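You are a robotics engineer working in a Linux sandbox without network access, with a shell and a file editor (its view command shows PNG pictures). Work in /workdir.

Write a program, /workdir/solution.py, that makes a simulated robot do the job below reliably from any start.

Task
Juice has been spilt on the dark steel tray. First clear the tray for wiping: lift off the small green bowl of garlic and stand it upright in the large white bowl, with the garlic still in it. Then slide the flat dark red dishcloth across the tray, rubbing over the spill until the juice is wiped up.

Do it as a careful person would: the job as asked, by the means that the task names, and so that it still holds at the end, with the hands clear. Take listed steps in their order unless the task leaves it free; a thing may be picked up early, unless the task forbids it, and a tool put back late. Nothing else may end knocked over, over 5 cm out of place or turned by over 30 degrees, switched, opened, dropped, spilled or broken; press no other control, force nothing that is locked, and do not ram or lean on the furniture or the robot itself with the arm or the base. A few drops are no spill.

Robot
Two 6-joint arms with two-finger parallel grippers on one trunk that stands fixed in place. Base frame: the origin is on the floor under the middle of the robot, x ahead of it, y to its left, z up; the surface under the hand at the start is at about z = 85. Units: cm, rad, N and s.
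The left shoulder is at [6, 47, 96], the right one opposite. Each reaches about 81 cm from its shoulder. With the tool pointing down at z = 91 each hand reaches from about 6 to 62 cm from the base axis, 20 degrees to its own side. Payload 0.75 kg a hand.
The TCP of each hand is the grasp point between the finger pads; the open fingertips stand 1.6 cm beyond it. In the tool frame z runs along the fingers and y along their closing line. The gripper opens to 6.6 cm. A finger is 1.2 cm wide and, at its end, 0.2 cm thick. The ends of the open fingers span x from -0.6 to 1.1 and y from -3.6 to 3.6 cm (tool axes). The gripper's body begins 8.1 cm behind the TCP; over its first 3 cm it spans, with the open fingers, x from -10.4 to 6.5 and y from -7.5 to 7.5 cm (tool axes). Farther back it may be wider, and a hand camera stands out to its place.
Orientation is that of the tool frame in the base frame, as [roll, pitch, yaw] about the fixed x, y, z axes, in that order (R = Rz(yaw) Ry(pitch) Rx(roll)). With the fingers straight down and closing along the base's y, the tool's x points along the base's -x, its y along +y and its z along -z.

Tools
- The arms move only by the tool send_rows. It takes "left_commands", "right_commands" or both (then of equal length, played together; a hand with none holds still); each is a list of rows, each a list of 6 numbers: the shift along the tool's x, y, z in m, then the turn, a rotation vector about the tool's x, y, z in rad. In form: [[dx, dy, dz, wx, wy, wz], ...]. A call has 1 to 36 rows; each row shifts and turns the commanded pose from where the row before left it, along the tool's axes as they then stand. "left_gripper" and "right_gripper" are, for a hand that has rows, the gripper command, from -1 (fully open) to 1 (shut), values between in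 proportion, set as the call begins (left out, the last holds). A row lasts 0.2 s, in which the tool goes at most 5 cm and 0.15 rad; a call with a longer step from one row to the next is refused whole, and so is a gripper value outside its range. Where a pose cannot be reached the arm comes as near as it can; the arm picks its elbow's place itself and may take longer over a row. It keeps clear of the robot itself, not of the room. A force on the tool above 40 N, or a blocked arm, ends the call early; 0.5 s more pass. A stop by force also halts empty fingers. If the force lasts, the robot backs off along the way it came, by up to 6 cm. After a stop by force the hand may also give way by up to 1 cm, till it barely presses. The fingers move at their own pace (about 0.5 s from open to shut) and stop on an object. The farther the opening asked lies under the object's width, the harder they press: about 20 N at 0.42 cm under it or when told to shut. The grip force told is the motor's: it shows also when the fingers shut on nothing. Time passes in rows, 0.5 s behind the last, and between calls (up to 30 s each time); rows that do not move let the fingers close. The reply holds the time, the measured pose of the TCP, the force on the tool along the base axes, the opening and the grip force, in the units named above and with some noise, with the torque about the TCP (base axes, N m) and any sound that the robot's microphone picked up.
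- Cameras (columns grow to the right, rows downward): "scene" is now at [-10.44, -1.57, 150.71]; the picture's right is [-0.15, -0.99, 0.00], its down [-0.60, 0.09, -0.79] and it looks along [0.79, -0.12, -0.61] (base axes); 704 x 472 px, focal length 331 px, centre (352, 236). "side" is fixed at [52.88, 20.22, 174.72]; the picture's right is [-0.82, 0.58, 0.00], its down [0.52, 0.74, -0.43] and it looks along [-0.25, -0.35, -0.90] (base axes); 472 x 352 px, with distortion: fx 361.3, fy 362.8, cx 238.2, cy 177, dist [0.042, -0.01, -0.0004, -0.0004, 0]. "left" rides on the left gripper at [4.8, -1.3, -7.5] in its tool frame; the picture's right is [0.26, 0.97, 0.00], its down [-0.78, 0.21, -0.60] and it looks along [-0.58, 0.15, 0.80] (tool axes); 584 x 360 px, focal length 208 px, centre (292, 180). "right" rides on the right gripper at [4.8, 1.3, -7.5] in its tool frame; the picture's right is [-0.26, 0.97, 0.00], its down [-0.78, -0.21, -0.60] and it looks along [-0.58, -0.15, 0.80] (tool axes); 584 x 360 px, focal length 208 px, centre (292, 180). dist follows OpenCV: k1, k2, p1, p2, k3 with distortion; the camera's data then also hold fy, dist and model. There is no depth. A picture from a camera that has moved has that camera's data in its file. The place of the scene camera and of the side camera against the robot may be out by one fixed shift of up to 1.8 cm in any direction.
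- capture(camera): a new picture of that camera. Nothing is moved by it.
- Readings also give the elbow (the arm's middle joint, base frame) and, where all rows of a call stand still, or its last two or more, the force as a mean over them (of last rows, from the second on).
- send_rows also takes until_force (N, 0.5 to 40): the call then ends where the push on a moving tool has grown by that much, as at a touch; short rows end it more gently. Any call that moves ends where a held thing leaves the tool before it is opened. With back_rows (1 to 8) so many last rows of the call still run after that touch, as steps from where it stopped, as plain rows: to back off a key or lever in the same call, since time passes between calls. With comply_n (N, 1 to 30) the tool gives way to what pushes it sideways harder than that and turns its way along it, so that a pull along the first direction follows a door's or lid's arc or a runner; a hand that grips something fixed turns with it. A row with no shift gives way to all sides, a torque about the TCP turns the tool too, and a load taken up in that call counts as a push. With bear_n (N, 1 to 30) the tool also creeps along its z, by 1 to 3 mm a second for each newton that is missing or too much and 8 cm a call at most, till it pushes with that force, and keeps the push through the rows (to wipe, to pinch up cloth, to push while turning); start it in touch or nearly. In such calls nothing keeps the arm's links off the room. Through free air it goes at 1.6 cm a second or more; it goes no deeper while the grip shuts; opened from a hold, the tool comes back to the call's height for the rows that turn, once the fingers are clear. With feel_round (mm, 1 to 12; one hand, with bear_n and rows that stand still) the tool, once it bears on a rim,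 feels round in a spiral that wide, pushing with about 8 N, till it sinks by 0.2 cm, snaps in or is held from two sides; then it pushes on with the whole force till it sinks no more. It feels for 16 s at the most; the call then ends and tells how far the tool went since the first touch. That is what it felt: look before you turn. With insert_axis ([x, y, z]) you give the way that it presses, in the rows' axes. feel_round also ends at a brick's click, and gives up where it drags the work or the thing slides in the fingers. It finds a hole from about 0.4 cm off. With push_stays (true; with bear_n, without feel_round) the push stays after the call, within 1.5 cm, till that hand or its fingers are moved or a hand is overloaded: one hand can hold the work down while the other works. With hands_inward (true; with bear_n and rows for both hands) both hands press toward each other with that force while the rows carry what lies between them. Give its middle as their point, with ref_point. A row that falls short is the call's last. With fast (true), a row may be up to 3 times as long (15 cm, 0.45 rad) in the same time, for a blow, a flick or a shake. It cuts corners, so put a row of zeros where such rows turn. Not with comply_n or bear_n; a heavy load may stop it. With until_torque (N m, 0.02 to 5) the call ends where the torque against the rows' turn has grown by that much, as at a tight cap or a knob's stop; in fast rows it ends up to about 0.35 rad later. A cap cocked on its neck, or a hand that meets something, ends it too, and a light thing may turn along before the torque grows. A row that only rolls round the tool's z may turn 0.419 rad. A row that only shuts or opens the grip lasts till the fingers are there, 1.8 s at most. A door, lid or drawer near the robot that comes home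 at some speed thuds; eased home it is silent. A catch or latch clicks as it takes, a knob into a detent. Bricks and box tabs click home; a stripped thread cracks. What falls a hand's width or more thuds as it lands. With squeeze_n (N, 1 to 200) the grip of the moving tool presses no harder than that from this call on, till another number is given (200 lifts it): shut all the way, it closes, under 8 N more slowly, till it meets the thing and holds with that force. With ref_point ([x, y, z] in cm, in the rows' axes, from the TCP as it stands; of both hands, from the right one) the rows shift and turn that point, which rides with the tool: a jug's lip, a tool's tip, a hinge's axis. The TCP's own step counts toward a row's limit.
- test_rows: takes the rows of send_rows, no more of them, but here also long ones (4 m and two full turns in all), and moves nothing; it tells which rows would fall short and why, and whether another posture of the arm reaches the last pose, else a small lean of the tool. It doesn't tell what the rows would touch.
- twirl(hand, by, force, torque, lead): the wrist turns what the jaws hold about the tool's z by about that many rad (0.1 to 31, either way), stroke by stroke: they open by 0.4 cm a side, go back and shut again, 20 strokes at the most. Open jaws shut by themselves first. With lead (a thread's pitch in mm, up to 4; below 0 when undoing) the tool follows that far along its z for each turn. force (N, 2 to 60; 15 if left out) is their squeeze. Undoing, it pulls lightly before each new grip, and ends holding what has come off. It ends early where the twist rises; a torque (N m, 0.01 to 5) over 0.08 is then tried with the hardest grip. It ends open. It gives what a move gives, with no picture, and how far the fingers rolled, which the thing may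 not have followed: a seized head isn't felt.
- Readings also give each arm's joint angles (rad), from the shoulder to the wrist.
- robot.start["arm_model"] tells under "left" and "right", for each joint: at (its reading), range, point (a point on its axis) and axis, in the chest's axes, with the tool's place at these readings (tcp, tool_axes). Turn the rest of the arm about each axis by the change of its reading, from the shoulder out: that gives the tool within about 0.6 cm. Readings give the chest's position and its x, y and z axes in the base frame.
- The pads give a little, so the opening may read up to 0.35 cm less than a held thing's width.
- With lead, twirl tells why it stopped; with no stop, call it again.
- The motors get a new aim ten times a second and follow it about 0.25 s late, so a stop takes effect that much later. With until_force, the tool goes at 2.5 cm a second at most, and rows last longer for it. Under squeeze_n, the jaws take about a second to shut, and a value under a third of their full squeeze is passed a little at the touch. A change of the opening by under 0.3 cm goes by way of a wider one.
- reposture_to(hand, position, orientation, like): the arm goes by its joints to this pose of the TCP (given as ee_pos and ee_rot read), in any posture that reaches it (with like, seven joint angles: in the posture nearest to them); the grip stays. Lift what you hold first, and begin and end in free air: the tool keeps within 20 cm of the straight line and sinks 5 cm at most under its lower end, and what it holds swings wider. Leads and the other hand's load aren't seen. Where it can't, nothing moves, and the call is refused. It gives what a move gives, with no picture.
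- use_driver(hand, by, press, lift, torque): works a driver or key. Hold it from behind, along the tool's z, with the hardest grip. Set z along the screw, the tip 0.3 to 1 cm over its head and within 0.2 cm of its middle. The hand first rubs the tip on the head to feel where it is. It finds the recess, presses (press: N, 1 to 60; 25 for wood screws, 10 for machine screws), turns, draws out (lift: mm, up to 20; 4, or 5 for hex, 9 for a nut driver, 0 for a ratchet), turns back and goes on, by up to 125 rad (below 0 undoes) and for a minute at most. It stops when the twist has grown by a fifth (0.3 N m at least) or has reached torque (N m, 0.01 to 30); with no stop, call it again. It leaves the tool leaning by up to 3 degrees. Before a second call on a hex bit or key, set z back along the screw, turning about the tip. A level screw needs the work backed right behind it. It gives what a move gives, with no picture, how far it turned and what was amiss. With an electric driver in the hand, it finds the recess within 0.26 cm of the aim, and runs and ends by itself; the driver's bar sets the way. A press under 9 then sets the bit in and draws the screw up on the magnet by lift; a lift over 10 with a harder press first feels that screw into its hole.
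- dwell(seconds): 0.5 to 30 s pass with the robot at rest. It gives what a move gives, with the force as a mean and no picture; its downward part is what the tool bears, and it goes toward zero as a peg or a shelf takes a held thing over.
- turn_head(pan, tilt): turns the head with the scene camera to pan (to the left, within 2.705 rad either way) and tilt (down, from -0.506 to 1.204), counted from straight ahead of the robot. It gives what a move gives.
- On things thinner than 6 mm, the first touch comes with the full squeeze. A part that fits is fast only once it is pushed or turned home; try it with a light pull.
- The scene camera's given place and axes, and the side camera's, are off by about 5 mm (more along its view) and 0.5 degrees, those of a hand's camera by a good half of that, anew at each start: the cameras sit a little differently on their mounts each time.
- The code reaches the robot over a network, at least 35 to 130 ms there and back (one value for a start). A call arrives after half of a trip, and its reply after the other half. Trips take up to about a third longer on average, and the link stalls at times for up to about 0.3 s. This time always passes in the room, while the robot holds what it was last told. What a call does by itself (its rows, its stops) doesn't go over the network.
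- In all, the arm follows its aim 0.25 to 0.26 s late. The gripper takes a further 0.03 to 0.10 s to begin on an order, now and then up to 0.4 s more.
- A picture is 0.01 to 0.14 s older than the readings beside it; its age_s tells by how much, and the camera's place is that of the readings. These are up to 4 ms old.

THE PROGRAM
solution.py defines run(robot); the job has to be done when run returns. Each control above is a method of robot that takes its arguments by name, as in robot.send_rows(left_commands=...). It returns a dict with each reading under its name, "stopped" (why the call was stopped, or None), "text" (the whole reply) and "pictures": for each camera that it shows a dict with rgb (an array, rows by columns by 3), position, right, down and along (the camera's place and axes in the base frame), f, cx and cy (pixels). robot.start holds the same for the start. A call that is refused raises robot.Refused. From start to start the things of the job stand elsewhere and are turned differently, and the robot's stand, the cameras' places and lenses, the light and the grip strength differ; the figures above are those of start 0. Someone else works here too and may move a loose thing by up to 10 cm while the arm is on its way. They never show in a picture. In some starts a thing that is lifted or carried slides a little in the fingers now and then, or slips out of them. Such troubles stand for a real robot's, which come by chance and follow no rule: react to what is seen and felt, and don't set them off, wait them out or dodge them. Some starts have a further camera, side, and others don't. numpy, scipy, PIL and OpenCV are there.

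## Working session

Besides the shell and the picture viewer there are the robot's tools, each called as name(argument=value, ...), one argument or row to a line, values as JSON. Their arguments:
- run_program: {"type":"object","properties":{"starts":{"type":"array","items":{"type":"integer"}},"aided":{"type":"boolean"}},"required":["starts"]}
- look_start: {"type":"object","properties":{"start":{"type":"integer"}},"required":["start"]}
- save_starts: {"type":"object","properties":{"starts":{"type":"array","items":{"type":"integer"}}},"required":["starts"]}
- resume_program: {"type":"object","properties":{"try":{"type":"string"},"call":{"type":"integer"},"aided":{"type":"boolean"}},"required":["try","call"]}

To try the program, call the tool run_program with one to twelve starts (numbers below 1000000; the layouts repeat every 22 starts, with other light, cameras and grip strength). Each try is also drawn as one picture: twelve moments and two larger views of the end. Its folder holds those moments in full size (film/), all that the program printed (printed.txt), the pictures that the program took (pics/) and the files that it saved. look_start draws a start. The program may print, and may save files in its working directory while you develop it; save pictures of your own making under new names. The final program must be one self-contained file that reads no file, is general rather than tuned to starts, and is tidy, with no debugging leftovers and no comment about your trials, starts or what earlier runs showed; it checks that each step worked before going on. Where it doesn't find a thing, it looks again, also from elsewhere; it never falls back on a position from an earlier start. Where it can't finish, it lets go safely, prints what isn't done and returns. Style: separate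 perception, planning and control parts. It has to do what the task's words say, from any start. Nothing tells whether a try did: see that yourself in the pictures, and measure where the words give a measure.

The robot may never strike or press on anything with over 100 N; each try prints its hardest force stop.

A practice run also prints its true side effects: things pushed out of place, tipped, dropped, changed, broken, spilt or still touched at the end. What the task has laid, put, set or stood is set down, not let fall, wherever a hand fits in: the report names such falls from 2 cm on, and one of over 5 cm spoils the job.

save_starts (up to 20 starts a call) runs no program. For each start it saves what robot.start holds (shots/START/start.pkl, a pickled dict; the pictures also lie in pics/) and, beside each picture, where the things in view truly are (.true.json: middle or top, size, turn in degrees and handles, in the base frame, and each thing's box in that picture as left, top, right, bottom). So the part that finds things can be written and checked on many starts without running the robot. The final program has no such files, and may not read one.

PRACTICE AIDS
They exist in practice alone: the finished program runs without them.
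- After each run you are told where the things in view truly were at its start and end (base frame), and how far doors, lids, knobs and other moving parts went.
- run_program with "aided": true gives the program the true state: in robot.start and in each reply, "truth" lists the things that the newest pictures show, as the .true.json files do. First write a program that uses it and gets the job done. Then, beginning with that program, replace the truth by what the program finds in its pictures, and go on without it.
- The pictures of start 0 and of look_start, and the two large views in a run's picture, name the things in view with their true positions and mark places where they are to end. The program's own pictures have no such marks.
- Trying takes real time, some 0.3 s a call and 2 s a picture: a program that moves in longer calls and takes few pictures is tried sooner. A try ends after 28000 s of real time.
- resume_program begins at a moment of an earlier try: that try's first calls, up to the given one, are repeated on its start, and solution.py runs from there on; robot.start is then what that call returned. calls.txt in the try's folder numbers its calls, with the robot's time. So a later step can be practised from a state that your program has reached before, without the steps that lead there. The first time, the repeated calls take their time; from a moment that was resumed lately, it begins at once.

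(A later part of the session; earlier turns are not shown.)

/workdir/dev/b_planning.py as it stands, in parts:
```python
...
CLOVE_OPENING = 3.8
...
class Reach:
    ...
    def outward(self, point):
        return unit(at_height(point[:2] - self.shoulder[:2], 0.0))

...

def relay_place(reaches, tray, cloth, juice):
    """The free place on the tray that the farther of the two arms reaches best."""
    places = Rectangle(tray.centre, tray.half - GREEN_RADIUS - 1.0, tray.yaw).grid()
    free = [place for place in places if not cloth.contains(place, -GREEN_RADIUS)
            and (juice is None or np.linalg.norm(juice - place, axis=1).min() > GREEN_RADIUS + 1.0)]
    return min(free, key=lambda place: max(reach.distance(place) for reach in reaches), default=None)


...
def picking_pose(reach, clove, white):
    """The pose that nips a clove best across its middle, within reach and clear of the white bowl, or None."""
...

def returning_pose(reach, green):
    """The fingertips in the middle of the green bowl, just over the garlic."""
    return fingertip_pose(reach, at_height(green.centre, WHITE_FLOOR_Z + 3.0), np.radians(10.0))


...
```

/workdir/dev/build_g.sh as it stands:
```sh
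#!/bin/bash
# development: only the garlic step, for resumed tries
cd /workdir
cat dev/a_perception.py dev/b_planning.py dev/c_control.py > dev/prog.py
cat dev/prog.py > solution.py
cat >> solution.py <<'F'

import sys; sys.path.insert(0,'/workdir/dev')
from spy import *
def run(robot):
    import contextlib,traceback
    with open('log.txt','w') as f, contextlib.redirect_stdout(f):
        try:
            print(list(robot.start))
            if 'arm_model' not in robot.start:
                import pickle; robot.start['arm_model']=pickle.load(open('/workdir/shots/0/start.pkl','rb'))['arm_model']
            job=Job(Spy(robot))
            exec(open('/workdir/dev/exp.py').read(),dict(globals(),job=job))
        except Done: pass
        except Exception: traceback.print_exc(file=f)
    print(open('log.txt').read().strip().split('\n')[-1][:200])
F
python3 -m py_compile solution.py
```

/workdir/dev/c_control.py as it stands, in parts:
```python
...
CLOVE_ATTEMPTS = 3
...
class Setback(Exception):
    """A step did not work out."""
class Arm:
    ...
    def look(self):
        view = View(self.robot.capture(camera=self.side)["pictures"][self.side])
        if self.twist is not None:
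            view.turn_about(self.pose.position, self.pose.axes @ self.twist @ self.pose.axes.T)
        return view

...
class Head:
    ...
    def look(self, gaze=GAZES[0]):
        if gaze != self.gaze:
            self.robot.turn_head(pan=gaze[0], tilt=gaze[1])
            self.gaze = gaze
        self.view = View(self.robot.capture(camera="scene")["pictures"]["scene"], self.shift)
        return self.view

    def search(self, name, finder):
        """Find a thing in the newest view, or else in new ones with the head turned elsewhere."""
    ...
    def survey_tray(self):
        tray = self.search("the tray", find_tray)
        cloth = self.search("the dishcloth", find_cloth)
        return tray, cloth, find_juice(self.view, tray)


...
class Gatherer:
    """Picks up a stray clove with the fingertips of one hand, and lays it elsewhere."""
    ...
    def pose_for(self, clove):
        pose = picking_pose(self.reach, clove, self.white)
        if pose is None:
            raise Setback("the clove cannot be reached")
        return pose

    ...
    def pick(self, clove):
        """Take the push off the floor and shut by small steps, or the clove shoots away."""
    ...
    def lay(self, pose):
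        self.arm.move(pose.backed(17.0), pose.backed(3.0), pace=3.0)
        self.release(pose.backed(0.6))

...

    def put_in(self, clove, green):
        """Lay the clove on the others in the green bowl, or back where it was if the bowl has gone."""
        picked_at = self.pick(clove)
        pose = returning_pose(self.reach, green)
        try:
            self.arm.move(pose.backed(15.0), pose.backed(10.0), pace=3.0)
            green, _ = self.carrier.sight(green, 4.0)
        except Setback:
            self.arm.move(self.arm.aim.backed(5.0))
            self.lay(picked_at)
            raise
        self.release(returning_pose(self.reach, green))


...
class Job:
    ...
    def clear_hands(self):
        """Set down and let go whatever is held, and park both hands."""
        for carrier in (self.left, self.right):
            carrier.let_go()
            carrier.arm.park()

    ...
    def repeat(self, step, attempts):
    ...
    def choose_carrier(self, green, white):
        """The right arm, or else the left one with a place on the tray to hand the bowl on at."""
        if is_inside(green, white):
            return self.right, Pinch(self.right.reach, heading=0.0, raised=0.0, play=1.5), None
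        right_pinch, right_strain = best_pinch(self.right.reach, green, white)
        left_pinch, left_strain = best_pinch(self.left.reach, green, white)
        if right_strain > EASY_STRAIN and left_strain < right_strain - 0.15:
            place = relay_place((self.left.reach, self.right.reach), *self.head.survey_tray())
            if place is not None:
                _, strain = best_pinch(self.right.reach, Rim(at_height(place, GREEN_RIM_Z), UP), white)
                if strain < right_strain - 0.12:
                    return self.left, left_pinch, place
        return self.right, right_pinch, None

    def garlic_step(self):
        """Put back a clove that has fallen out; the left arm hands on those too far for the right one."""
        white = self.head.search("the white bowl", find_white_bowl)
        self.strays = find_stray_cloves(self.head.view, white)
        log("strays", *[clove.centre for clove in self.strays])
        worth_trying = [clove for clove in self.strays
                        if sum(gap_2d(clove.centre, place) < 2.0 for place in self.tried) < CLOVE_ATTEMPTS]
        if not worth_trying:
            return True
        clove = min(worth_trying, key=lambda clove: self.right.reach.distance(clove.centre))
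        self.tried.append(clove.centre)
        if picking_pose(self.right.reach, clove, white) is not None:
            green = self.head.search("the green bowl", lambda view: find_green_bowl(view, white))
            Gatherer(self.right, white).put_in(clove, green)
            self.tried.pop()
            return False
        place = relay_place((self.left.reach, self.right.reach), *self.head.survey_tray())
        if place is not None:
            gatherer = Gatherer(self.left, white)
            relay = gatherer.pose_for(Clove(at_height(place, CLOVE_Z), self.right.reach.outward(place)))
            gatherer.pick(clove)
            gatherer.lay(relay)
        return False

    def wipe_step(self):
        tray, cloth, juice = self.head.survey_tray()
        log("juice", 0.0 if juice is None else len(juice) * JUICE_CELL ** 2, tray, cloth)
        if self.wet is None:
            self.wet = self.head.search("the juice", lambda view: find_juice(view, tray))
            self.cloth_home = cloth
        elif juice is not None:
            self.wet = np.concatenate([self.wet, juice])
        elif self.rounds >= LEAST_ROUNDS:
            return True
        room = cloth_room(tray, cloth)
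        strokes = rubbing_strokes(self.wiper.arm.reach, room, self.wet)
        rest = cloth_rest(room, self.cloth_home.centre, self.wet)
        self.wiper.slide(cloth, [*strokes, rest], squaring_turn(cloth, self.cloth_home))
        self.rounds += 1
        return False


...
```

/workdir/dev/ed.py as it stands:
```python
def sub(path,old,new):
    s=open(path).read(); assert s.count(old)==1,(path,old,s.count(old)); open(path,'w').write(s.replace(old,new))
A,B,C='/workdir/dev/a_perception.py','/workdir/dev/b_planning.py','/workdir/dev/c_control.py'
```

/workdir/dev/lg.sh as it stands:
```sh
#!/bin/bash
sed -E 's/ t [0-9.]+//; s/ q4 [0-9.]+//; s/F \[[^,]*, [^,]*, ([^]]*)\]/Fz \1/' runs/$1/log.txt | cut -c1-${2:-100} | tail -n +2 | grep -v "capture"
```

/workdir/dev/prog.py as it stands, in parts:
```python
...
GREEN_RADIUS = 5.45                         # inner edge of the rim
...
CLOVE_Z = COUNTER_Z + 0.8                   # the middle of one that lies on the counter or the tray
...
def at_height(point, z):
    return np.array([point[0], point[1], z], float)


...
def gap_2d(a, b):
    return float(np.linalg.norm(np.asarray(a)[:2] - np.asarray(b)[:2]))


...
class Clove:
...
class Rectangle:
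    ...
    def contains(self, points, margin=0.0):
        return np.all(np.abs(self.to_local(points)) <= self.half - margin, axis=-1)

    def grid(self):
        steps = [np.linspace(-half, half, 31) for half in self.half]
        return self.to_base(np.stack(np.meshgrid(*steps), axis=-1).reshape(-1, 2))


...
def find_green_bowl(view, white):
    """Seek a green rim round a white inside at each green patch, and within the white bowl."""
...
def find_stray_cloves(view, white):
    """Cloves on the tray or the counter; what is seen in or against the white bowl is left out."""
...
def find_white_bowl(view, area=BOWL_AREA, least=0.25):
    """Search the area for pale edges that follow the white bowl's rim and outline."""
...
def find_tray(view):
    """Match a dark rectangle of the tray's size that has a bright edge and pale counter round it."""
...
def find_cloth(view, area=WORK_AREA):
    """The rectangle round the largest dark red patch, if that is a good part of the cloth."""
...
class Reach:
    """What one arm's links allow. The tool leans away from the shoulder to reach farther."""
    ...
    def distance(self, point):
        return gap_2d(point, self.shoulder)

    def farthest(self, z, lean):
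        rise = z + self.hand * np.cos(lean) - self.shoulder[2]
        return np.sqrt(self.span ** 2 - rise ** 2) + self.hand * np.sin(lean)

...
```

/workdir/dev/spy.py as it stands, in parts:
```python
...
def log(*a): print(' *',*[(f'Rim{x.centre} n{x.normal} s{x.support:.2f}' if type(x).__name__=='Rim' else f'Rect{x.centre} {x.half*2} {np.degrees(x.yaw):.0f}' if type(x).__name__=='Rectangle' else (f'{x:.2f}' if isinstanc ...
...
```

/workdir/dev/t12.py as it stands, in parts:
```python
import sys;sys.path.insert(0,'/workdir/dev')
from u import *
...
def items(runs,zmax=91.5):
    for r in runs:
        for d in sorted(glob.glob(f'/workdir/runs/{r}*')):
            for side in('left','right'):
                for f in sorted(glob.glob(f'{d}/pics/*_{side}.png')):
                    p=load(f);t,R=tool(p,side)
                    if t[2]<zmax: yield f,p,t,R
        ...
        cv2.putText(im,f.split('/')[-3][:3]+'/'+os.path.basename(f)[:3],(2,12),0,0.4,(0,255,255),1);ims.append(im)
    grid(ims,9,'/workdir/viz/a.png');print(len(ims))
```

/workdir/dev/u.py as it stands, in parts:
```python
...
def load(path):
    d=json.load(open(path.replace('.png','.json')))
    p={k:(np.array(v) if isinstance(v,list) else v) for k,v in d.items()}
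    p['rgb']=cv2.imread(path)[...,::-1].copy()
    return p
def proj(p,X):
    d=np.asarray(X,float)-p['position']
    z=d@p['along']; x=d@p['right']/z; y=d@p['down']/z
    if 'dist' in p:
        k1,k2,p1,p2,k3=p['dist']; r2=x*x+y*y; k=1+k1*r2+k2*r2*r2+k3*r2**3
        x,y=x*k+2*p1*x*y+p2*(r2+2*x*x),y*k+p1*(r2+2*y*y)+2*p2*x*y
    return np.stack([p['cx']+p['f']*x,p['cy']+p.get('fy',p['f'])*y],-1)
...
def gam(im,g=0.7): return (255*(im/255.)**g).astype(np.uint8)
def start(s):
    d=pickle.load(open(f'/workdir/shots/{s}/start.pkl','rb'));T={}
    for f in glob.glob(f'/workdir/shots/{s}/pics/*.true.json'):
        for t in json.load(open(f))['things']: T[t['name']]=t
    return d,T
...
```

```bash
cd /workdir; grep -vE '^[0-9]+ |miss' runs/034_start5/log.txt | cut -c1-200 | tail -n +2; dev/lg.sh 034_start5 100 | head -70
```

```text
SEEN [(53.6, -10.9), (46.7, -9.5)] [40.2  2.9] [48.8 14.5]
PICKED [46.7 -9.5 85.8] lean 38 w 0.82 z 86.83
SEEN [(53.6, -10.9), (37.7, -10.5)] [40.2  2.8] [48.8 14.5]
PICKED [ 37.7 -10.5  85.8] lean 29 w 0.73 z 87.08
SEEN [(53.6, -10.9), (55.3, 3.9)] [40.2  2.8] [48.8 14.2]
FAILED [55.3  3.9 85.8] the clove cannot be reached
SEEN [(53.6, -10.9), (55.3, 3.9)] [40.2  2.8] [48.8 14.2]
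FAILED [55.3  3.9 85.8] the clove cannot be reached
SEEN [(53.6, -10.9), (55.3, 3.9)] [40.2  2.8] [48.8 14.2]
FAILED [55.3  3.9 85.8] the clove cannot be reached
SEEN [(53.6, -10.9), (55.3, 3.9)] [40.2  2.8] [48.8 14.2]
NOPOSE
SEEN [(53.6, -10.9), (55.3, 3.9)] [40.2  2.8] [48.8 14.2]
FAILED [55.3  3.9 85.8] the clove cannot be reached
SEEN [(53.6, -10.9), (55.2, 3.9)] [40.2  2.8] [48.8 14.2]
FAILED [55.2  3.9 85.8] the clove cannot be reached
SEEN [(53.6, -10.9), (55.3, 3.9)] [40.2  2.8] [48.8 14.2]
FAILED [55.3  3.9 85.8] the clove cannot be reached
SEEN [(53.6, -10.9), (55.3, 3.9)] [40.2  2.8] [48.8 14.2]
FAILED [55.3  3.9 85.8] the clove cannot be reached
SEEN [(53.6, -11.0), (55.2, 3.9)] [40.2  2.8] [48.8 14.2]
FAILED [55.2  3.9 85.8] the clove cannot be reached
SEEN [(53.6, -10.9), (55.3, 3.9)] [40.2  2.8] [48.8 14.2]
FAILED [55.3  3.9 85.8] the clove cannot be reached
SEEN [(53.6, -10.9), (55.3, 3.9)] [40.2  2.8] [48.8 14.2]
FAILED [55.3  3.9 85.8] the clove cannot be reached
SEEN [(53.6, -10.9), (55.3, 3.9)] [40.2  2.8] [48.8 14.2]
FAILED [55.3  3.9 85.8] the clove cannot be reached
SEEN [(53.6, -10.9), (55.3, 3.9)] [40.2  2.8] [48.8 14.2]
FAILED [55.3  3.9 85.8] the clove cannot be reached
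 * strays [ 53.63 -10.95  85.8 ] [55.27  3.89 85.8 ]
 * look Rim[ 47.16 -28.74  90.62] n[ 0.01 -0.02  1.  ] s0.80 lean 10.00
 * look Rim[ 47.31 -28.92  90.71] n[ 0. -0.  1.] s0.81 lean 10.00
 * strays [55.28  3.87 85.8 ]
Looking afresh: the clove cannot be reached.
 * strays [55.27  3.88 85.8 ]
Looking afresh: the clove cannot be reached.
 * strays [55.27  3.88 85.8 ]
Looking afresh: the clove cannot be reached.
 * strays [55.24  3.91 85.8 ]
left [Clove(centre=array([55.24,  3.91, 85.8 ]), along=array([-0.45, -0.9 ,  0.  ]))]
1 r 8 [21.58, -39.78, 112.15] Fz -9.4 w 1.89 0.1 
SEEN [(53.6, -10.9), (46.7, -9.5)] [40.2  2.9] [48.8 14.5]
4 r 14 [43.19, -7.57, 96.52] Fz 6.0 w 3.8 0.1 
 * miss [-1.34 -0.85  0.48] across 0.20
6 r 5 [41.25, -7.51, 93.89] Fz 3.6 w 3.8 0.0 
 * miss [ 0.16 -0.17 -0.12] across 0.08
8 r 5 [44.49, -9.44, 90.79] Fz 6.2 w 3.8 0.0 
 * miss [-0.24  0.01  0.18] across 0.35
10 r 4 [46.39, -10.64, 87.84] Fz 5.8 w 3.8 0.0 
11 r 12 [47.02, -10.9, 86.82] Fz 7.5 w 3.76 0.1 
12 r 12 [47.02, -10.9, 86.82] Fz 8.2 w 3.76 0.1 
 * miss [-0.32  0.1   0.25] across 0.39
14 r 2 [47.03, -10.89, 86.82] Fz 6.0 w 3.76 0.0 
 * miss [-0.32  0.1   0.25] across 0.40
16 r 2 [47.11, -10.88, 86.85] Fz 7.3 w 3.78 0.0 
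 * miss [-0.18  0.    0.14] across 0.40
18 r 1 [47.17, -10.97, 86.88] Fz 0.8 w 3.82 0.5 
19 r 1 [47.49, -11.39, 86.87] Fz 1.0 w 2.21 0.3 
20 r 1 [47.49, -11.39, 86.86] Fz 0.7 w 1.81 0.0 
21 r 1 [47.49, -11.4, 86.86] Fz 1.3 w 1.41 0.1 
22 r 1 [47.5, -11.4, 86.85] Fz 1.1 w 1.03 0.7 
23 r 1 [47.5, -11.41, 86.85] Fz 0.8 w 0.82 1.4 
24 r 1 [47.51, -11.43, 86.83] Fz -0.3 w 0.82 1.3 
25 r 7 [42.8, -9.07, 92.16] Fz -8.6 w 0.82 1.9 
27 r 4 [38.81, -5.99, 100.27] Fz -7.8 w 0.82 1.8 
PICKED [46.7 -9.5 85.8] lean 38 w 0.82 z 86.83
28 r 8 [38.67, -10.74, 92.29] Fz 6.2 w 0.82 1.8 
29 r 5 [39.33, -11.83, 87.72] Fz 6.9 w 0.82 1.2 
30 r 2 [39.34, -11.83, 87.71] Fz -1.5 w 2.81 0.1 
31 r 11 [37.34, -11.25, 97.39] Fz -9.4 w 2.81 0.1 
32 r 13 [21.6, -39.15, 114.86] Fz 8.7 w 2.81 0.0 
SEEN [(53.6, -10.9), (37.7, -10.5)] [40.2  2.8] [48.8 14.5]
34 r 13 [33.75, -9.63, 98.81] Fz 7.6 w 3.82 0.0 
 * miss [-0.93 -1.33  0.33] across -0.56
36 r 4 [32.84, -10.81, 98.01] Fz 6.9 w 3.82 0.1 
 * miss [-0.   -0.03  0.  ] across 0.08
38 r 7 [36.07, -11.78, 90.44] Fz 6.3 w 3.82 0.1 
 * miss [ 0.02 -0.12 -0.01] across 0.03
40 r 3 [37.45, -11.9, 87.78] Fz 5.4 w 3.82 0.1 
41 r 12 [38.01, -11.95, 86.92] Fz 8.7 w 3.78 0.1 
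42 r 12 [38.02, -11.94, 86.92] Fz 8.7 w 3.76 0.0 
 * miss [-0.15 -0.02  0.08] across -0.82
44 r 1 [37.91, -12.17, 86.94] Fz -3.9 w 3.82 0.7 
45 r 1 [37.95, -12.21, 86.98] Fz -2.3 w 2.02 0.0 
46 r 1 [37.98, -12.21, 87.01] Fz -2.3 w 1.62 0.1 
47 r 1 [37.99, -12.2, 87.03] Fz -2.6 w 1.78 0.0 
48 r 1 [38.02, -12.2, 87.06] Fz -0.4 w 1.15 0.2 
49 r 1 [38.0, -12.2, 87.07] Fz -1.7 w 0.73 0.8 
50 r 1 [38.0, -12.2, 87.08] Fz -1.3 w 0.73 1.5 
51 r 6 [33.54, -11.93, 93.92] Fz -10.2 w 0.73 1.0 
53 r 4 [30.01, -10.9, 101.15] Fz -9.0 w 0.73 0.4 
PICKED [ 37.7 -10.5  85.8] lean 29 w 0.73 z 87.08
54 r 11 [53.03, 0.53, 89.42] Fz 0.6 w 0.73 1.4 
55 r 3 [54.68, 1.48, 87.68] Fz 2.9 w 0.76 1.2 
56 r 2 [54.71, 1.48, 87.69] Fz -0.7 w 2.86 0.1 
57 r 11 [50.98, -0.47, 96.68] Fz -1.1 w 2.86 0.1 
58 r 19 [21.7, -39.31, 114.19] Fz 9.5 w 2.86 0.0 
SEEN [(53.6, -10.9), (55.3, 3.9)] [40.2  2.8] [48.8 14.2]
60 r 21 [49.48, -1.9, 94.32] Fz -0.1 w 3.84 0.0 
 * miss [-0.63 -2.34  0.58] across -0.11
FAILED [55.3  3.9 85.8] the clove cannot be reached
62 r 5 [48.44, -2.98, 97.91] Fz -1.2 w 3.84 0.0 
63 r 22 [21.71, -39.42, 114.21] Fz 7.8 w 3.84 0.2 
SEEN [(53.6, -10.9), (55.3, 3.9)] [40.2  2.8] [48.8 14.2]
65 r 21 [49.35, -2.06, 94.34] Fz 0.2 w 3.84 0.0 
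 * miss [-0.55 -2.36  0.51] across -0.14
FAILED [55.3  3.9 85.8] the clove cannot be reached
67 r 5 [48.52, -3.04, 97.81] Fz -1.5 w 3.84 0.1 
68 r 22 [21.51, -39.37, 114.2] Fz 6.4 w 3.84 0.1 
SEEN [(53.6, -10.9), (55.3, 3.9)] [40.2  2.8] [48.8 14.2]
```

```bash
cd /workdir; python3 - <<'E'
import sys;sys.path.insert(0,'dev')
from prog import *
import pickle
s=pickle.load(open('shots/0/start.pkl','rb'));r=Reach(s,'right')
for l in (10,20,30,38,45): print(l, r.farthest(CLOVE_Z,np.radians(l)), r.farthest(CLOVE_Z+1.6*np.cos(np.radians(l)),np.radians(l))+1.6*np.sin(np.radians(l)))
print(r.distance(np.array([55.3,3.9])))
E
```

```text
10 59.58851469823757 59.57738236540342
20 63.09583539944957 63.393239709841296
30 66.45552720558153 67.06384930688999
38 68.93969972282684 69.78708048463072
45 70.90099857007972 71.94268434262013
70.85417489463835
```

```bash
cd /workdir; python3 - <<'E'
import sys;sys.path.insert(0,'dev')
from ed import *
sub(B,'''def relay_place(reaches, tray, cloth, juice):
    """The free place on the tray that the farther of the two arms reaches best."""
    places = Rectangle(tray.centre, tray.half - GREEN_RADIUS - 1.0, tray.yaw).grid()
    free = [place for place in places if not cloth.contains(place, -GREEN_RADIUS)
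            and (juice is None or np.linalg.norm(juice - place, axis=1).min() > GREEN_RADIUS + 1.0)]
''','''def relay_place(reaches, radius, tray, cloth, juice):
    """The place on the tray, free for so far round, that the farther of the two arms reaches best."""
    places = Rectangle(tray.centre, tray.half - radius - 1.0, tray.yaw).grid()
    free = [place for place in places if not cloth.contains(place, -radius)
            and (juice is None or np.linalg.norm(juice - place, axis=1).min() > radius + 1.0)]
''')
sub(C,"place = relay_place((self.left.reach, self.right.reach), *self.head.survey_tray())\n            if place is not None:\n                _, strain","place = self.relay_place(GREEN_RADIUS)\n            if place is not None:\n                _, strain")
s=open(C).read()
i=s.index('    def garlic_step');j=s.index('    def wipe_step')
s=s[:i]+'''    def relay_place(self, radius):
        return relay_place((self.left.reach, self.right.reach), radius, *self.head.survey_tray())

    def garlic_step(self):
        """Put back a clove that has fallen out; the left arm hands on those too far for the right one."""
        white = self.head.search("the white bowl", find_white_bowl)
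        self.strays = find_stray_cloves(self.head.view, white)
        log("strays", *[clove.centre for clove in self.strays])
        worth_trying = [clove for clove in self.strays
                        if sum(gap_2d(clove.centre, place) < 2.0 for place in self.tried) < CLOVE_ATTEMPTS]
        if not worth_trying:
            return True
        clove = min(worth_trying, key=lambda clove: self.right.reach.distance(clove.centre))
        self.tried.append(clove.centre)
        if needs_relay(self.left.reach, self.right.reach, clove):
            Gatherer(self.left, white).hand_on(clove, self.relay_place(CLOVE_OPENING - 0.5))
        else:
            green = self.head.search("the green bowl", lambda view: find_green_bowl(view, white))
            Gatherer(self.right, white).put_in(clove, green)
            self.tried.pop()
        return False

'''+s[j:]
s=s.replace('''    def put_in(self, clove, green):''','''    def hand_on(self, clove, place):
        if place is None:
            raise Setback("the tray has no free place for the clove")
        pose = self.pose_for(Clove(at_height(place, CLOVE_Z), self.reach.outward(place)))
        self.pick(clove)
        self.lay(pose)

    def put_in(self, clove, green):''')
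open(C,'w').write(s)
sub(B,'''def returning_pose(''','''def needs_relay(left, right, clove):
    return right.distance(clove.centre) > max(left.distance(clove.centre), right.farthest(CLOVE_Z, 0.6))


def returning_pose(''')
E
cat > dev/exp.py <<'E'
rng=np.random.default_rng(2)
places=[(40,-12,0.),(52,0,0.),(30,-14,0.),(44,-11,0.),(51,-2.5,0.),(58,-13,0.),(36,-9,0.),(54,-8.0,0.),(32,-6,0.),(46,-12,0.),(34,-14,0.),(53,-1,0.),(28,2,0.),(42,2,0.9),(40,-10,0)]
last=(46,-9)
for x,y,dz in places:
    job.clear_hands(); job.head.look()
    white=find_white_bowl(job.head.view); cl=find_stray_cloves(job.head.view,white)
    g=Gatherer(job.right,white)
    print('SEEN',[tuple(c.centre[:2].round(1).tolist()) for c in cl], find_cloth(job.head.view).centre.round(1), find_tray(job.head.view).centre.round(1))
    if not cl: break
    c=cl[int(np.argmin([0]))]
    for k in cl:
        if gap_2d(k.centre,last)<gap_2d(c.centre,last): c=k
    a=rng.uniform(0,np.pi)
    to=picking_pose(job.right.reach,Clove(np.array([x,y,CLOVE_Z+dz]),np.array([np.cos(a),np.sin(a),0])),white)
    if to is None: print('NOPOSE'); continue
    try:
        at=g.pick(c); print('PICKED',c.centre.round(1),'lean',round(np.degrees(at.lean)),'w',job.right.arm.opening,'z',at.position[2]); g.lay(to); last=(x,y)
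    except Setback as e: print('FAILED',c.centre.round(1),e)
job.repeat(job.garlic_step, 10); print('left', job.strays)
E
dev/build_g.sh
```

```text
(no output)
```

resume_program(
  try="017_start5",
  call=69,
)

```text
start 5: the program ran to its end; ended at 697 s after 400 calls; force stops 0; side effects: spilled 4 ml or g; red cloth was laid on the spill, not wiped over it; something was spilt; picture: runs/035_start5/film.png
truly, at the start (base frame, cm): green bowl middle [56.5, 5.1, 88.0], turned -90.0 degrees; mince bowl top [46.1, -29.6, 85.7], turned -73.0 degrees; dark red dishcloth middle [41.7, 1.8, 86.0], its own corners [[35.6, 8.2, 85.7], [35.5, -4.2, 85.7], [36.0, -4.5, 86.3], [35.9, 8.0, 86.3]], 52% lying open; crescent key middle [31.8, 72.4, 117.3], slid to -0.0 (shut 0.0, open 0.3); round middle key middle [33.1, 73.1, 117.3], slid to -0.0 (shut 0.0, open 0.3); pulse key middle [34.4, 73.8, 117.3], slid to -0.0 (shut 0.0, open 0.3); teal chopper motor middle [31.2, 72.1, 108.3], turned -152.0 degrees; teal chopper lid middle [33.1, 73.1, 99.2], turned -66.0 degrees; steel chopper bowl middle [33.1, 73.1, 91.6], turned -66.0 degrees; white chopper spindle middle [33.1, 73.1, 93.1], turned -90.0 degrees; large white bowl middle [46.1, -29.6, 89.3], turned -73.0 degrees; cooker less key middle [35.3, 42.8, 91.0], slid to -0.0 (shut 0.0, open 0.2); cooker more key middle [35.3, 39.7, 91.0], slid to -0.0 (shut 0.0, open 0.2); steel stock pot middle [55.5, 47.4, 100.5], turned -90.0 degrees; cooker power key middle [35.3, 36.4, 91.0], slid to -0.0 (shut 0.0, open 0.2); black induction cooker middle [50.7, 47.3, 88.0], turned -90.0 degrees
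truly, at the end (base frame, cm): green bowl middle [47.0, -28.5, 88.3], turned -91.0 degrees; mince bowl top [46.0, -29.7, 85.7], turned -71.0 degrees; dark red dishcloth middle [41.9, 1.4, 86.0], its own corners [[35.6, 7.6, 85.7], [36.0, -4.9, 85.7], [36.5, -5.1, 86.3], [35.7, 7.3, 86.3]], 53% lying open; cooker more key middle [35.3, 39.7, 91.0], slid to -0.0 (shut 0.0, open 0.2); cooker less key middle [35.3, 42.8, 91.0], slid to -0.0 (shut 0.0, open 0.2); cooker power key middle [35.3, 36.4, 91.0], slid to -0.0 (shut 0.0, open 0.2); brown bowl middle [29.5, -50.5, 87.6], turned -90.0 degrees; crescent key middle [31.8, 72.4, 117.3], slid to -0.0 (shut 0.0, open 0.3); teal chopper motor middle [31.2, 72.1, 108.3], turned -152.0 degrees; round middle key middle [33.1, 73.1, 117.3], slid to -0.0 (shut 0.0, open 0.3); pulse key middle [34.4, 73.8, 117.3], slid to -0.0 (shut 0.0, open 0.3); large white bowl middle [46.0, -29.7, 89.3], turned -71.0 degrees; teal chopper lid middle [33.1, 73.1, 99.2], turned -66.0 degrees; steel stock pot middle [55.5, 47.4, 100.5], turned -90.0 degrees; black induction cooker middle [50.7, 47.3, 88.0], turned -90.0 degrees; soup spoon middle [36.0, -62.0, 85.9], turned -2.0 degrees
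truly, parts that move: crescent key slides from 0 (shut) to 3 (open) mm: -0 at the start, -0 to -0 on the way, -0 at the end; round middle key slides from 0 (shut) to 3 (open) mm: -0 at the start, -0 to -0 on the way, -0 at the end; pulse key slides from 0 (shut) to 3 (open) mm: -0 at the start, -0 to -0 on the way, -0 at the end; cooker less key slides from 0 (shut) to 2 (open) mm: -0 at the start, -0 to -0 on the way, -0 at the end; cooker more key slides from 0 (shut) to 2 (open) mm: -0 at the start, -0 to -0 on the way, -0 at the end; cooker power key slides from 0 (shut) to 2 (open) mm: -0 at the start, -0 to -0 on the way, -0 at the end; top right drawer unit drawer slides from 0 (shut) to 495 (open) mm: 0 at the start, 0 to 0 on the way, 0 at the end
left [Clove(centre=array([39.67,  2.03, 85.8 ]), along=array([-0.17, -0.99, -0.  ]))]
```

```bash
cd /workdir; grep -vE '^[0-9]+ |miss' runs/035_start5/log.txt | cut -c1-200 | tail -n +2
```

```text
SEEN [(53.6, -10.9), (46.7, -9.5)] [40.2  2.9] [48.8 14.5]
PICKED [46.7 -9.5 85.8] lean 38 w 0.82 z 86.88
SEEN [(53.6, -10.9), (37.7, -10.9)] [40.2  2.8] [48.8 14.5]
FAILED [ 37.7 -10.9  85.8] the fingers have no hold of the clove
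SEEN [(40.2, -11.2), (53.6, -10.9)] [40.2  2.8] [48.8 14.5]
FAILED [ 40.2 -11.2  85.8] the fingers have no hold of the clove
SEEN [(53.6, -10.9), (38.2, -11.7)] [40.2  2.8] [48.8 14.5]
PICKED [ 38.2 -11.7  85.8] lean 20 w 1.13 z 87.03
SEEN [(53.6, -10.9), (42.5, -9.5)] [40.2  2.8] [48.8 14.5]
PICKED [42.5 -9.5 85.8] lean 20 w 1.26 z 86.98
SEEN [(49.8, -2.0), (53.6, -10.9)] [40.3  2.8] [48.8 14.2]
NOPOSE
SEEN [(49.9, -2.0), (53.6, -10.9)] [40.3  2.8] [48.8 14.2]
PICKED [49.9 -2.  85.8] lean 38 w 0.8 z 87.29
SEEN [(53.6, -10.9), (33.4, -8.2)] [40.4  2.6] [48.8 14.2]
PICKED [33.4 -8.2 85.8] lean 10 w 0.71 z 87.15
SEEN [(53.6, -11.0), (52.5, -6.8)] [40.4  2.6] [48.8 14.2]
FAILED [52.5 -6.8 85.8] the fingers have no hold of the clove
SEEN [(53.6, -10.9), (54.2, -6.1)] [40.5  2.9] [49.1 14.5]
FAILED [54.2 -6.1 85.8] the fingers have no hold of the clove
SEEN [(53.6, -10.9), (56.5, -5.7)] [40.9  3.3] [49.4 14.8]
PICKED [ 53.6 -10.9  85.8] lean 45 w 0.86 z 86.75
SEEN [(32.1, -13.1), (56.5, -5.7)] [40.9  3.2] [49.4 14.8]
FAILED [ 32.1 -13.1  85.8] the fingers have no hold of the clove
SEEN [(56.5, -5.7)] [40.9  3.3] [49.4 14.8]
PICKED [56.5 -5.7 85.8] lean 30 w 0.69 z 87.02
SEEN [(26.7, 3.0)] [41.2  3.5] [49.4 15.4]
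PICKED [26.7  3.  85.8] lean 9 w 0.78 z 87.09
SEEN [(41.5, 2.3)] [40.8  2.5] [49.4 15.4]
FAILED [41.5  2.3 85.8] the clove is no longer where it was
 * strays [41.    1.95 85.8 ]
Looking afresh: the clove is no longer where it was.
 * strays [40.27  2.03 85.8 ]
Looking afresh: the clove is no longer where it was.
 * strays [39.7  2.  85.8]
Looking afresh: the clove is no longer where it was.
 * strays [39.67  2.03 85.8 ]
left [Clove(centre=array([39.67,  2.03, 85.8 ]), along=array([-0.17, -0.99, -0.  ]))]
```

View /workdir/runs/035_start5/film.png

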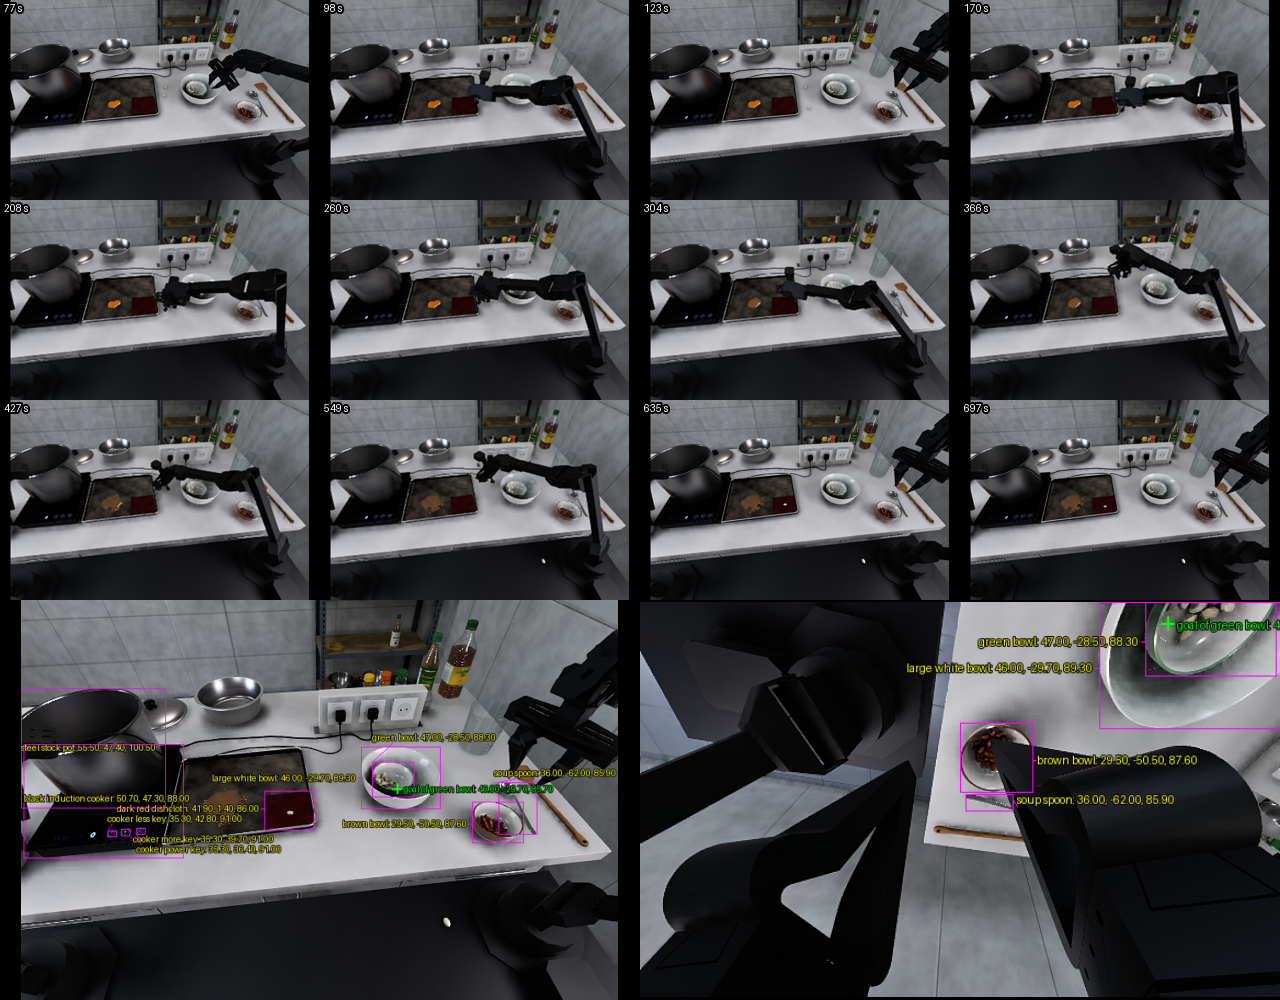

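```bash
cd /workdir; dev/lg.sh 035_start5 100 | awk '/SEEN/{buf=""} {buf=buf"\n"$0} /FAILED/{print buf}' | grep -vE "SEEN" | awk '{print}' | sed -E 's/ r / /' | head -150
```

```text
30 13 [33.7, -9.92, 98.84] Fz 7.0 w 3.82 0.1 
 * miss [-0.93 -1.27  0.34] across -0.27
32 4 [32.75, -11.07, 98.06] Fz 6.1 w 3.82 0.1 
 * miss [ 0.03 -0.03 -0.02] across -0.33
34 8 [36.11, -12.18, 90.47] Fz 7.4 w 3.82 0.0 
 * miss [-0.01 -0.17  0.01] across 0.08
36 3 [37.54, -12.33, 87.87] Fz 5.5 w 3.82 0.2 
37 12 [37.99, -12.39, 86.9] Fz 8.9 w 3.78 0.1 
38 12 [37.99, -12.38, 86.89] Fz 9.2 w 3.78 0.1 
 * miss [-0.11 -0.05  0.06] across -0.51
40 1 [37.88, -12.59, 86.93] Fz -4.1 w 3.84 1.0 
41 1 [37.89, -12.74, 87.03] Fz -4.2 w 2.25 0.0 
42 1 [37.9, -12.72, 87.05] Fz -3.9 w 1.85 0.1 
43 1 [37.9, -12.7, 87.1] Fz -4.3 w 1.45 0.1 
44 1 [37.92, -12.67, 87.13] Fz -2.6 w 1.05 1.5 
45 1 [37.95, -12.67, 87.17] Fz -2.2 w 0.76 0.8 
46 1 [37.95, -12.65, 87.19] Fz -2.5 w 0.76 1.2 
47 7 [33.54, -12.37, 93.99] Fz -9.9 w 0.4 0.1 
49 4 [29.89, -11.21, 101.21] Fz -9.5 w 0.4 0.0 
FAILED [ 37.7 -10.9  85.8] the fingers have no hold of the clove

52 13 [36.45, -9.32, 98.17] Fz 6.8 w 3.8 0.1 
 * miss [-1.27 -0.82  0.46] across 0.55
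54 4 [35.88, -9.71, 96.95] Fz 5.7 w 3.8 0.1 
 * miss [ 0.04 -0.05 -0.02] across 0.51
56 7 [38.83, -11.43, 90.53] Fz 6.0 w 3.8 0.1 
 * miss [-0.03 -0.08  0.02] across 0.49
58 3 [39.98, -12.08, 88.04] Fz 6.3 w 3.8 0.1 
59 12 [40.58, -12.34, 86.88] Fz 10.1 w 3.76 0.0 
60 12 [40.58, -12.35, 86.88] Fz 7.7 w 3.78 0.0 
 * miss [-0.37 -0.16  0.22] across 0.56
62 2 [40.58, -12.35, 86.88] Fz 8.6 w 3.78 0.1 
 * miss [-0.34 -0.09  0.2 ] across -0.72
64 2 [40.61, -12.34, 86.87] Fz 10.4 w 3.76 0.0 
 * miss [-0.41 -0.15  0.24] across -0.67
66 2 [40.63, -12.34, 86.88] Fz 10.0 w 3.74 0.2 
 * miss [-0.48 -0.22  0.28] across -0.78
68 2 [40.72, -12.39, 86.89] Fz 9.3 w 3.78 0.0 
 * miss [-0.11 -0.08  0.06] across 0.64
70 1 [41.37, -13.6, 86.94] Fz -4.5 w 3.8 0.0 
71 1 [41.49, -13.77, 86.96] Fz -2.2 w 2.21 0.0 
72 1 [41.46, -13.81, 86.98] Fz -4.8 w 1.81 0.1 
73 1 [41.51, -13.79, 87.01] Fz -4.0 w 1.41 0.1 
74 1 [41.51, -13.78, 87.01] Fz -2.9 w 1.11 0.1 
75 1 [41.47, -13.78, 87.01] Fz -2.1 w 0.82 0.0 
76 1 [41.51, -13.79, 87.06] Fz -3.8 w 0.48 0.1 
77 6 [37.5, -11.95, 94.01] Fz -9.4 w 0.48 0.1 
79 4 [34.18, -9.64, 101.23] Fz -8.9 w 0.48 0.1 
FAILED [ 40.2 -11.2  85.8] the fingers have no hold of the clove

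190 19 [49.29, -9.12, 97.8] Fz 4.8 w 3.82 0.0 
 * miss [-0.16 -2.17  0.06] across 0.09
192 4 [50.91, -10.5, 98.03] Fz 8.1 w 3.82 0.0 
 * miss [-0.14 -0.04  0.05] across 0.06
194 7 [52.65, -9.47, 90.39] Fz 1.6 w 3.82 0.0 
 * miss [ 0.13 -0.11 -0.05] across 0.02
196 3 [53.49, -9.01, 87.98] Fz -0.1 w 3.82 0.1 
197 12 [54.15, -8.6, 87.02] Fz 5.5 w 3.8 0.0 
198 12 [54.27, -8.52, 87.01] Fz 8.5 w 3.8 0.0 
 * miss [ 0.4   0.05 -0.14] across 0.02
200 2 [54.27, -8.52, 87.0] Fz 13.4 w 3.8 0.1 
 * miss [ 0.4   0.05 -0.14] across 0.02
202 2 [54.17, -8.61, 87.01] Fz 7.7 w 3.8 0.0 
 * miss [ 0.34  0.03 -0.13] across 0.05
204 1 [53.99, -8.75, 87.02] Fz 8.0 w 3.8 0.2 
 * miss [ 0.13  0.08 -0.05] across 0.01
206 1 [53.69, -9.03, 87.02] Fz -2.1 w 3.8 0.0 
207 1 [53.27, -8.9, 86.97] Fz 5.0 w 2.08 0.7 
208 1 [53.27, -8.93, 86.98] Fz -0.7 w 1.76 0.6 
209 1 [53.41, -9.11, 86.98] Fz -0.8 w 1.76 0.1 
210 1 [53.37, -9.1, 86.97] Fz -0.4 w 1.11 0.2 
211 1 [53.33, -9.08, 86.98] Fz -0.5 w 0.65 0.1 
212 1 [53.36, -9.24, 86.98] Fz -2.6 w 0.4 0.1 
213 6 [51.28, -10.86, 94.25] Fz 0.4 w 0.4 0.1 
215 4 [49.07, -12.68, 101.83] Fz -9.9 w 0.4 0.0 
FAILED [52.5 -6.8 85.8] the fingers have no hold of the clove

218 22 [50.46, -11.49, 97.09] Fz -2.7 w 3.8 0.0 
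 * miss [ 0.41 -2.35 -0.24] across 0.14
220 6 [50.78, -11.8, 96.97] Fz -3.3 w 3.8 0.0 
 * miss [ 0.06  0.02 -0.03] across -0.03
222 7 [53.91, -9.24, 90.31] Fz -0.8 w 3.8 0.1 
 * miss [ 0.03 -0.08 -0.01] across -0.08
224 3 [54.73, -8.59, 87.92] Fz 1.2 w 3.8 0.1 
225 12 [55.55, -8.23, 87.1] Fz 4.1 w 3.78 0.0 
226 12 [55.75, -8.07, 87.08] Fz 7.2 w 3.78 0.1 
 * miss [ 0.4   0.03 -0.23] across -0.08
228 2 [55.82, -8.03, 87.04] Fz 12.5 w 3.78 0.0 
 * miss [ 0.44  0.05 -0.25] across -0.08
230 2 [55.75, -8.09, 87.06] Fz 6.9 w 3.78 0.0 
 * miss [ 0.43  0.07 -0.26] across -0.11
232 2 [55.63, -8.17, 87.04] Fz 7.6 w 3.78 0.1 
 * miss [ 0.3   0.05 -0.18] across -0.08
234 1 [55.47, -8.29, 87.05] Fz 7.3 w 3.78 0.1 
 * miss [ 0.12  0.04 -0.07] across -0.14
236 1 [55.19, -8.5, 87.05] Fz 1.2 w 3.78 0.1 
237 1 [54.71, -8.07, 87.03] Fz 5.8 w 2.1 0.9 
238 1 [54.67, -8.09, 87.03] Fz 0.4 w 1.85 0.4 
239 1 [54.59, -8.04, 87.03] Fz 4.8 w 1.47 1.4 
240 1 [54.59, -8.04, 87.03] Fz 5.0 w 1.47 0.9 
241 1 [54.72, -8.21, 87.03] Fz 2.0 w 0.69 1.2 
242 1 [54.72, -8.22, 87.03] Fz 3.1 w 0.69 1.2 
243 6 [51.3, -11.22, 93.14] Fz -1.8 w 0.4 0.1 
245 4 [48.29, -13.34, 101.03] Fz -3.0 w 0.4 0.0 
FAILED [54.2 -6.1 85.8] the fingers have no hold of the clove

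274 16 [30.19, -13.4, 99.43] Fz 7.0 w 3.78 0.1 
 * miss [-0.63 -1.56  0.11] across 0.12
276 6 [29.15, -14.07, 99.15] Fz 7.2 w 3.78 0.1 
 * miss [ 0.13 -0.03 -0.05] across -0.18
278 8 [31.58, -14.13, 90.65] Fz 6.6 w 3.78 0.1 
 * miss [-0.   -0.14  0.  ] across -0.15
280 3 [32.31, -14.51, 88.2] Fz 7.7 w 3.78 0.0 
281 12 [32.66, -14.61, 87.3] Fz 7.4 w 3.78 0.1 
282 12 [32.83, -14.59, 86.89] Fz 8.2 w 3.74 0.0 
283 12 [32.83, -14.6, 86.89] Fz 10.7 w 3.76 0.2 
 * miss [-0.12 -0.05  0.04] across -0.39
285 1 [32.64, -14.94, 86.95] Fz -6.9 w 3.8 0.8 
286 1 [32.57, -15.07, 86.99] Fz -6.0 w 2.18 0.2 
287 1 [32.57, -15.06, 87.01] Fz -3.9 w 1.78 0.1 
288 1 [32.59, -15.02, 87.02] Fz -1.8 w 1.39 0.0 
289 1 [32.58, -15.0, 87.09] Fz -3.6 w 1.07 0.4 
290 1 [32.63, -15.0, 87.1] Fz -4.2 w 0.82 0.7 
291 1 [32.62, -14.98, 87.13] Fz -5.2 w 0.42 3.6 
292 6 [29.58, -15.0, 94.88] Fz -10.2 w 0.42 3.7 
294 4 [27.18, -14.08, 102.34] Fz -8.8 w 0.42 3.3 
FAILED [ 32.1 -13.1  85.8] the fingers have no hold of the clove

355 27 [41.34, -1.57, 98.43] Fz 6.8 w 3.78 0.0 
 * miss [ 0.21 -0.86 -0.07] across 0.14
357 4 [42.12, -1.76, 98.56] Fz 7.7 w 3.78 0.1 
 * miss [-0. -0. -0.] across 0.04
359 7 [42.5, 0.32, 90.73] Fz 6.3 w 3.78 0.0 
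 * miss [-0.21 -0.07  0.08] across 0.17
361 3 [42.24, 1.23, 87.98] Fz 3.5 w 3.78 0.0 
362 12 [42.44, 1.71, 87.93] Fz 9.1 w 3.78 0.1 
 * miss None across None
FAILED [41.5  2.3 85.8] the clove is no longer where it was
```

```bash
cd /workdir; python3 - <<'E'
import sys;sys.path.insert(0,'/workdir/dev')
from t12 import *
ims=[]
L=list(items(['035'],99))
for k,(f,p,t,R) in enumerate(L):
    last=t[2]<88.5 and (k+1==len(L) or L[k+1][2][2]>88.5)
    if not last: continue
    tip=t+R@(0,0,1.6); u0,v0=proj(p,tip)
    im=cv2.getRectSubPix(gam(p['rgb'],0.6),(130,100),(float(u0),float(v0)));im=cv2.resize(im,None,fx=2,fy=2,interpolation=cv2.INTER_CUBIC)
    cv2.putText(im,os.path.basename(f)[:3]+f' {t[0]:.0f},{t[1]:.0f} z{t[2]:.1f}',(2,12),0,0.45,(0,255,255),1);ims.append(im)
grid(ims,6,'/workdir/viz/a.png')
E
```

```text
(no output)
```

View /workdir/viz/a.png

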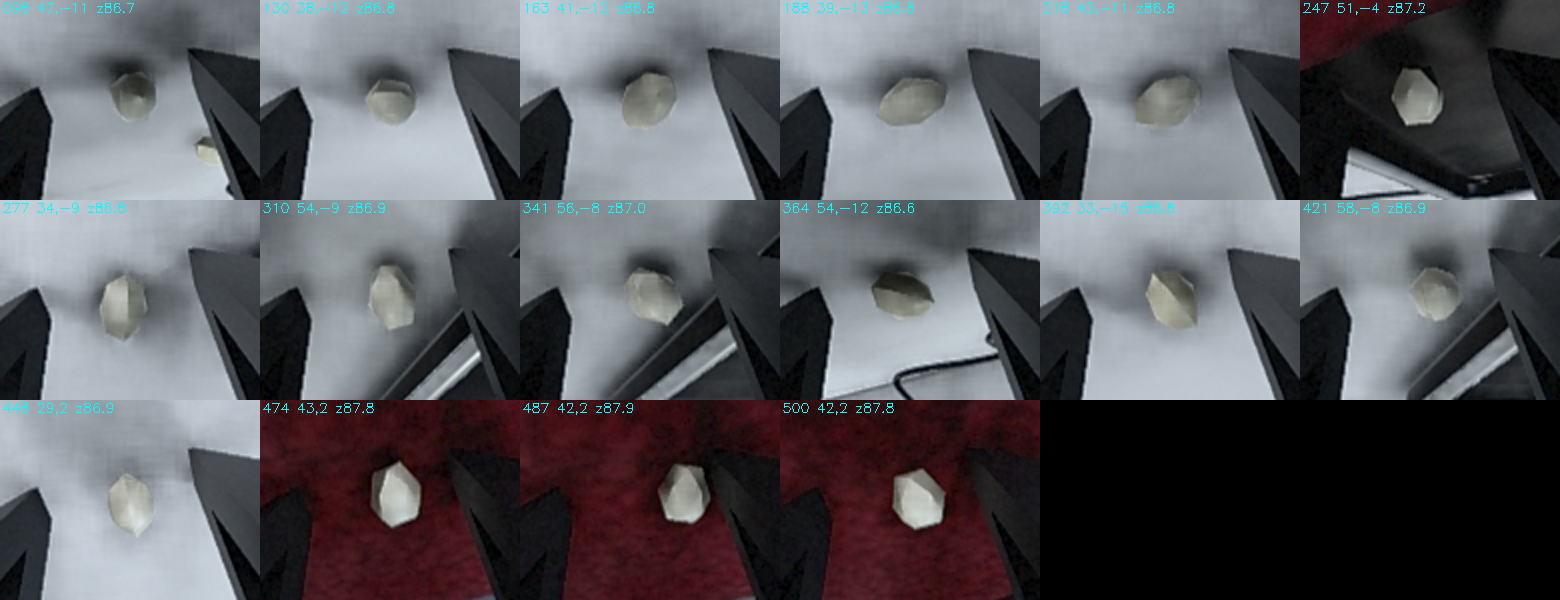

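```bash
cd /workdir; cat runs/023_start1021/printed.txt; head -75 runs/023_start1021/calls.txt | cut -c1-150; ls runs/023_start1021/pics | grep png | tr '\n' ' '
```

```text
Looking afresh: the green bowl has left the fingers.
The green bowl stands in the white one and the tray is wiped.
1 4.4 s send_rows
2 7.2 s send_rows
3 8.4 s turn_head
4 8.5 s capture
5 13.4 s send_rows
6 13.6 s capture
7 13.8 s capture
8 14.0 s capture
9 16.3 s send_rows
10 16.4 s capture
11 17.6 s send_rows
12 17.7 s capture
13 18.8 s send_rows
14 20.6 s send_rows
15 21.4 s send_rows
16 22.7 s send_rows
17 23.5 s send_rows
18 24.3 s send_rows
19 25.2 s send_rows
20 27.0 s send_rows
21 27.1 s capture
22 29.1 s send_rows
23 29.2 s capture
24 30.5 s send_rows
25 31.9 s send_rows
26 35.3 s send_rows
27 35.4 s capture
28 39.9 s send_rows
29 40.0 s capture
30 40.1 s capture
31 42.5 s send_rows
32 42.6 s capture
33 43.9 s send_rows
34 44.0 s capture
35 45.3 s send_rows
36 46.9 s send_rows
37 47.7 s send_rows
38 48.5 s send_rows
39 49.3 s send_rows
40 50.6 s send_rows
41 52.0 s send_rows
42 53.6 s send_rows
43 53.7 s capture
44 55.7 s send_rows
45 55.8 s capture
46 55.9 s capture
47 59.0 s send_rows
48 59.1 s capture
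49 59.3 s capture
50 60.8 s send_rows
51 60.9 s capture
52 62.5 s send_rows
53 62.6 s capture
54 65.5 s send_rows
55 66.7 s send_rows
56 69.1 s send_rows
57 71.7 s send_rows
58 71.8 s capture
59 74.8 s send_rows
60 74.9 s capture
61 77.3 s send_rows
62 77.4 s capture
63 81.5 s send_rows
64 81.5 s capture
65 81.7 s capture
66 82.7 s send_rows
67 82.8 s capture
68 84.5 s send_rows
69 87.0 s send_rows
70 87.1 s capture
71 90.3 s send_rows
72 90.4 s capture
73 98.2 s send_rows
74 106.0 s send_rows
75 113.8 s send_rows
000_left.png 000_right.png 000_scene.png 000_side.png 005_scene.png 007_right.png 009_right.png 010_scene.png 012_right.png 014_right.png 025_right.png 027_right.png 032_scene.png 034_right.png 035_scene.png 037_right.png 039_right.png 050_right.png 053_right.png 054_scene.png 056_right.png 057_scene.png 059_right.png 061_right.png 068_scene.png 070_right.png 073_scene.png 075_left.png 076_scene.png 078_left.png 082_left.png 084_left.png 094_left.png 099_scene.png 101_left.png 102_scene.png 104_left.png 107_left.png 110_left.png 119_left.png 123_scene.png 
```

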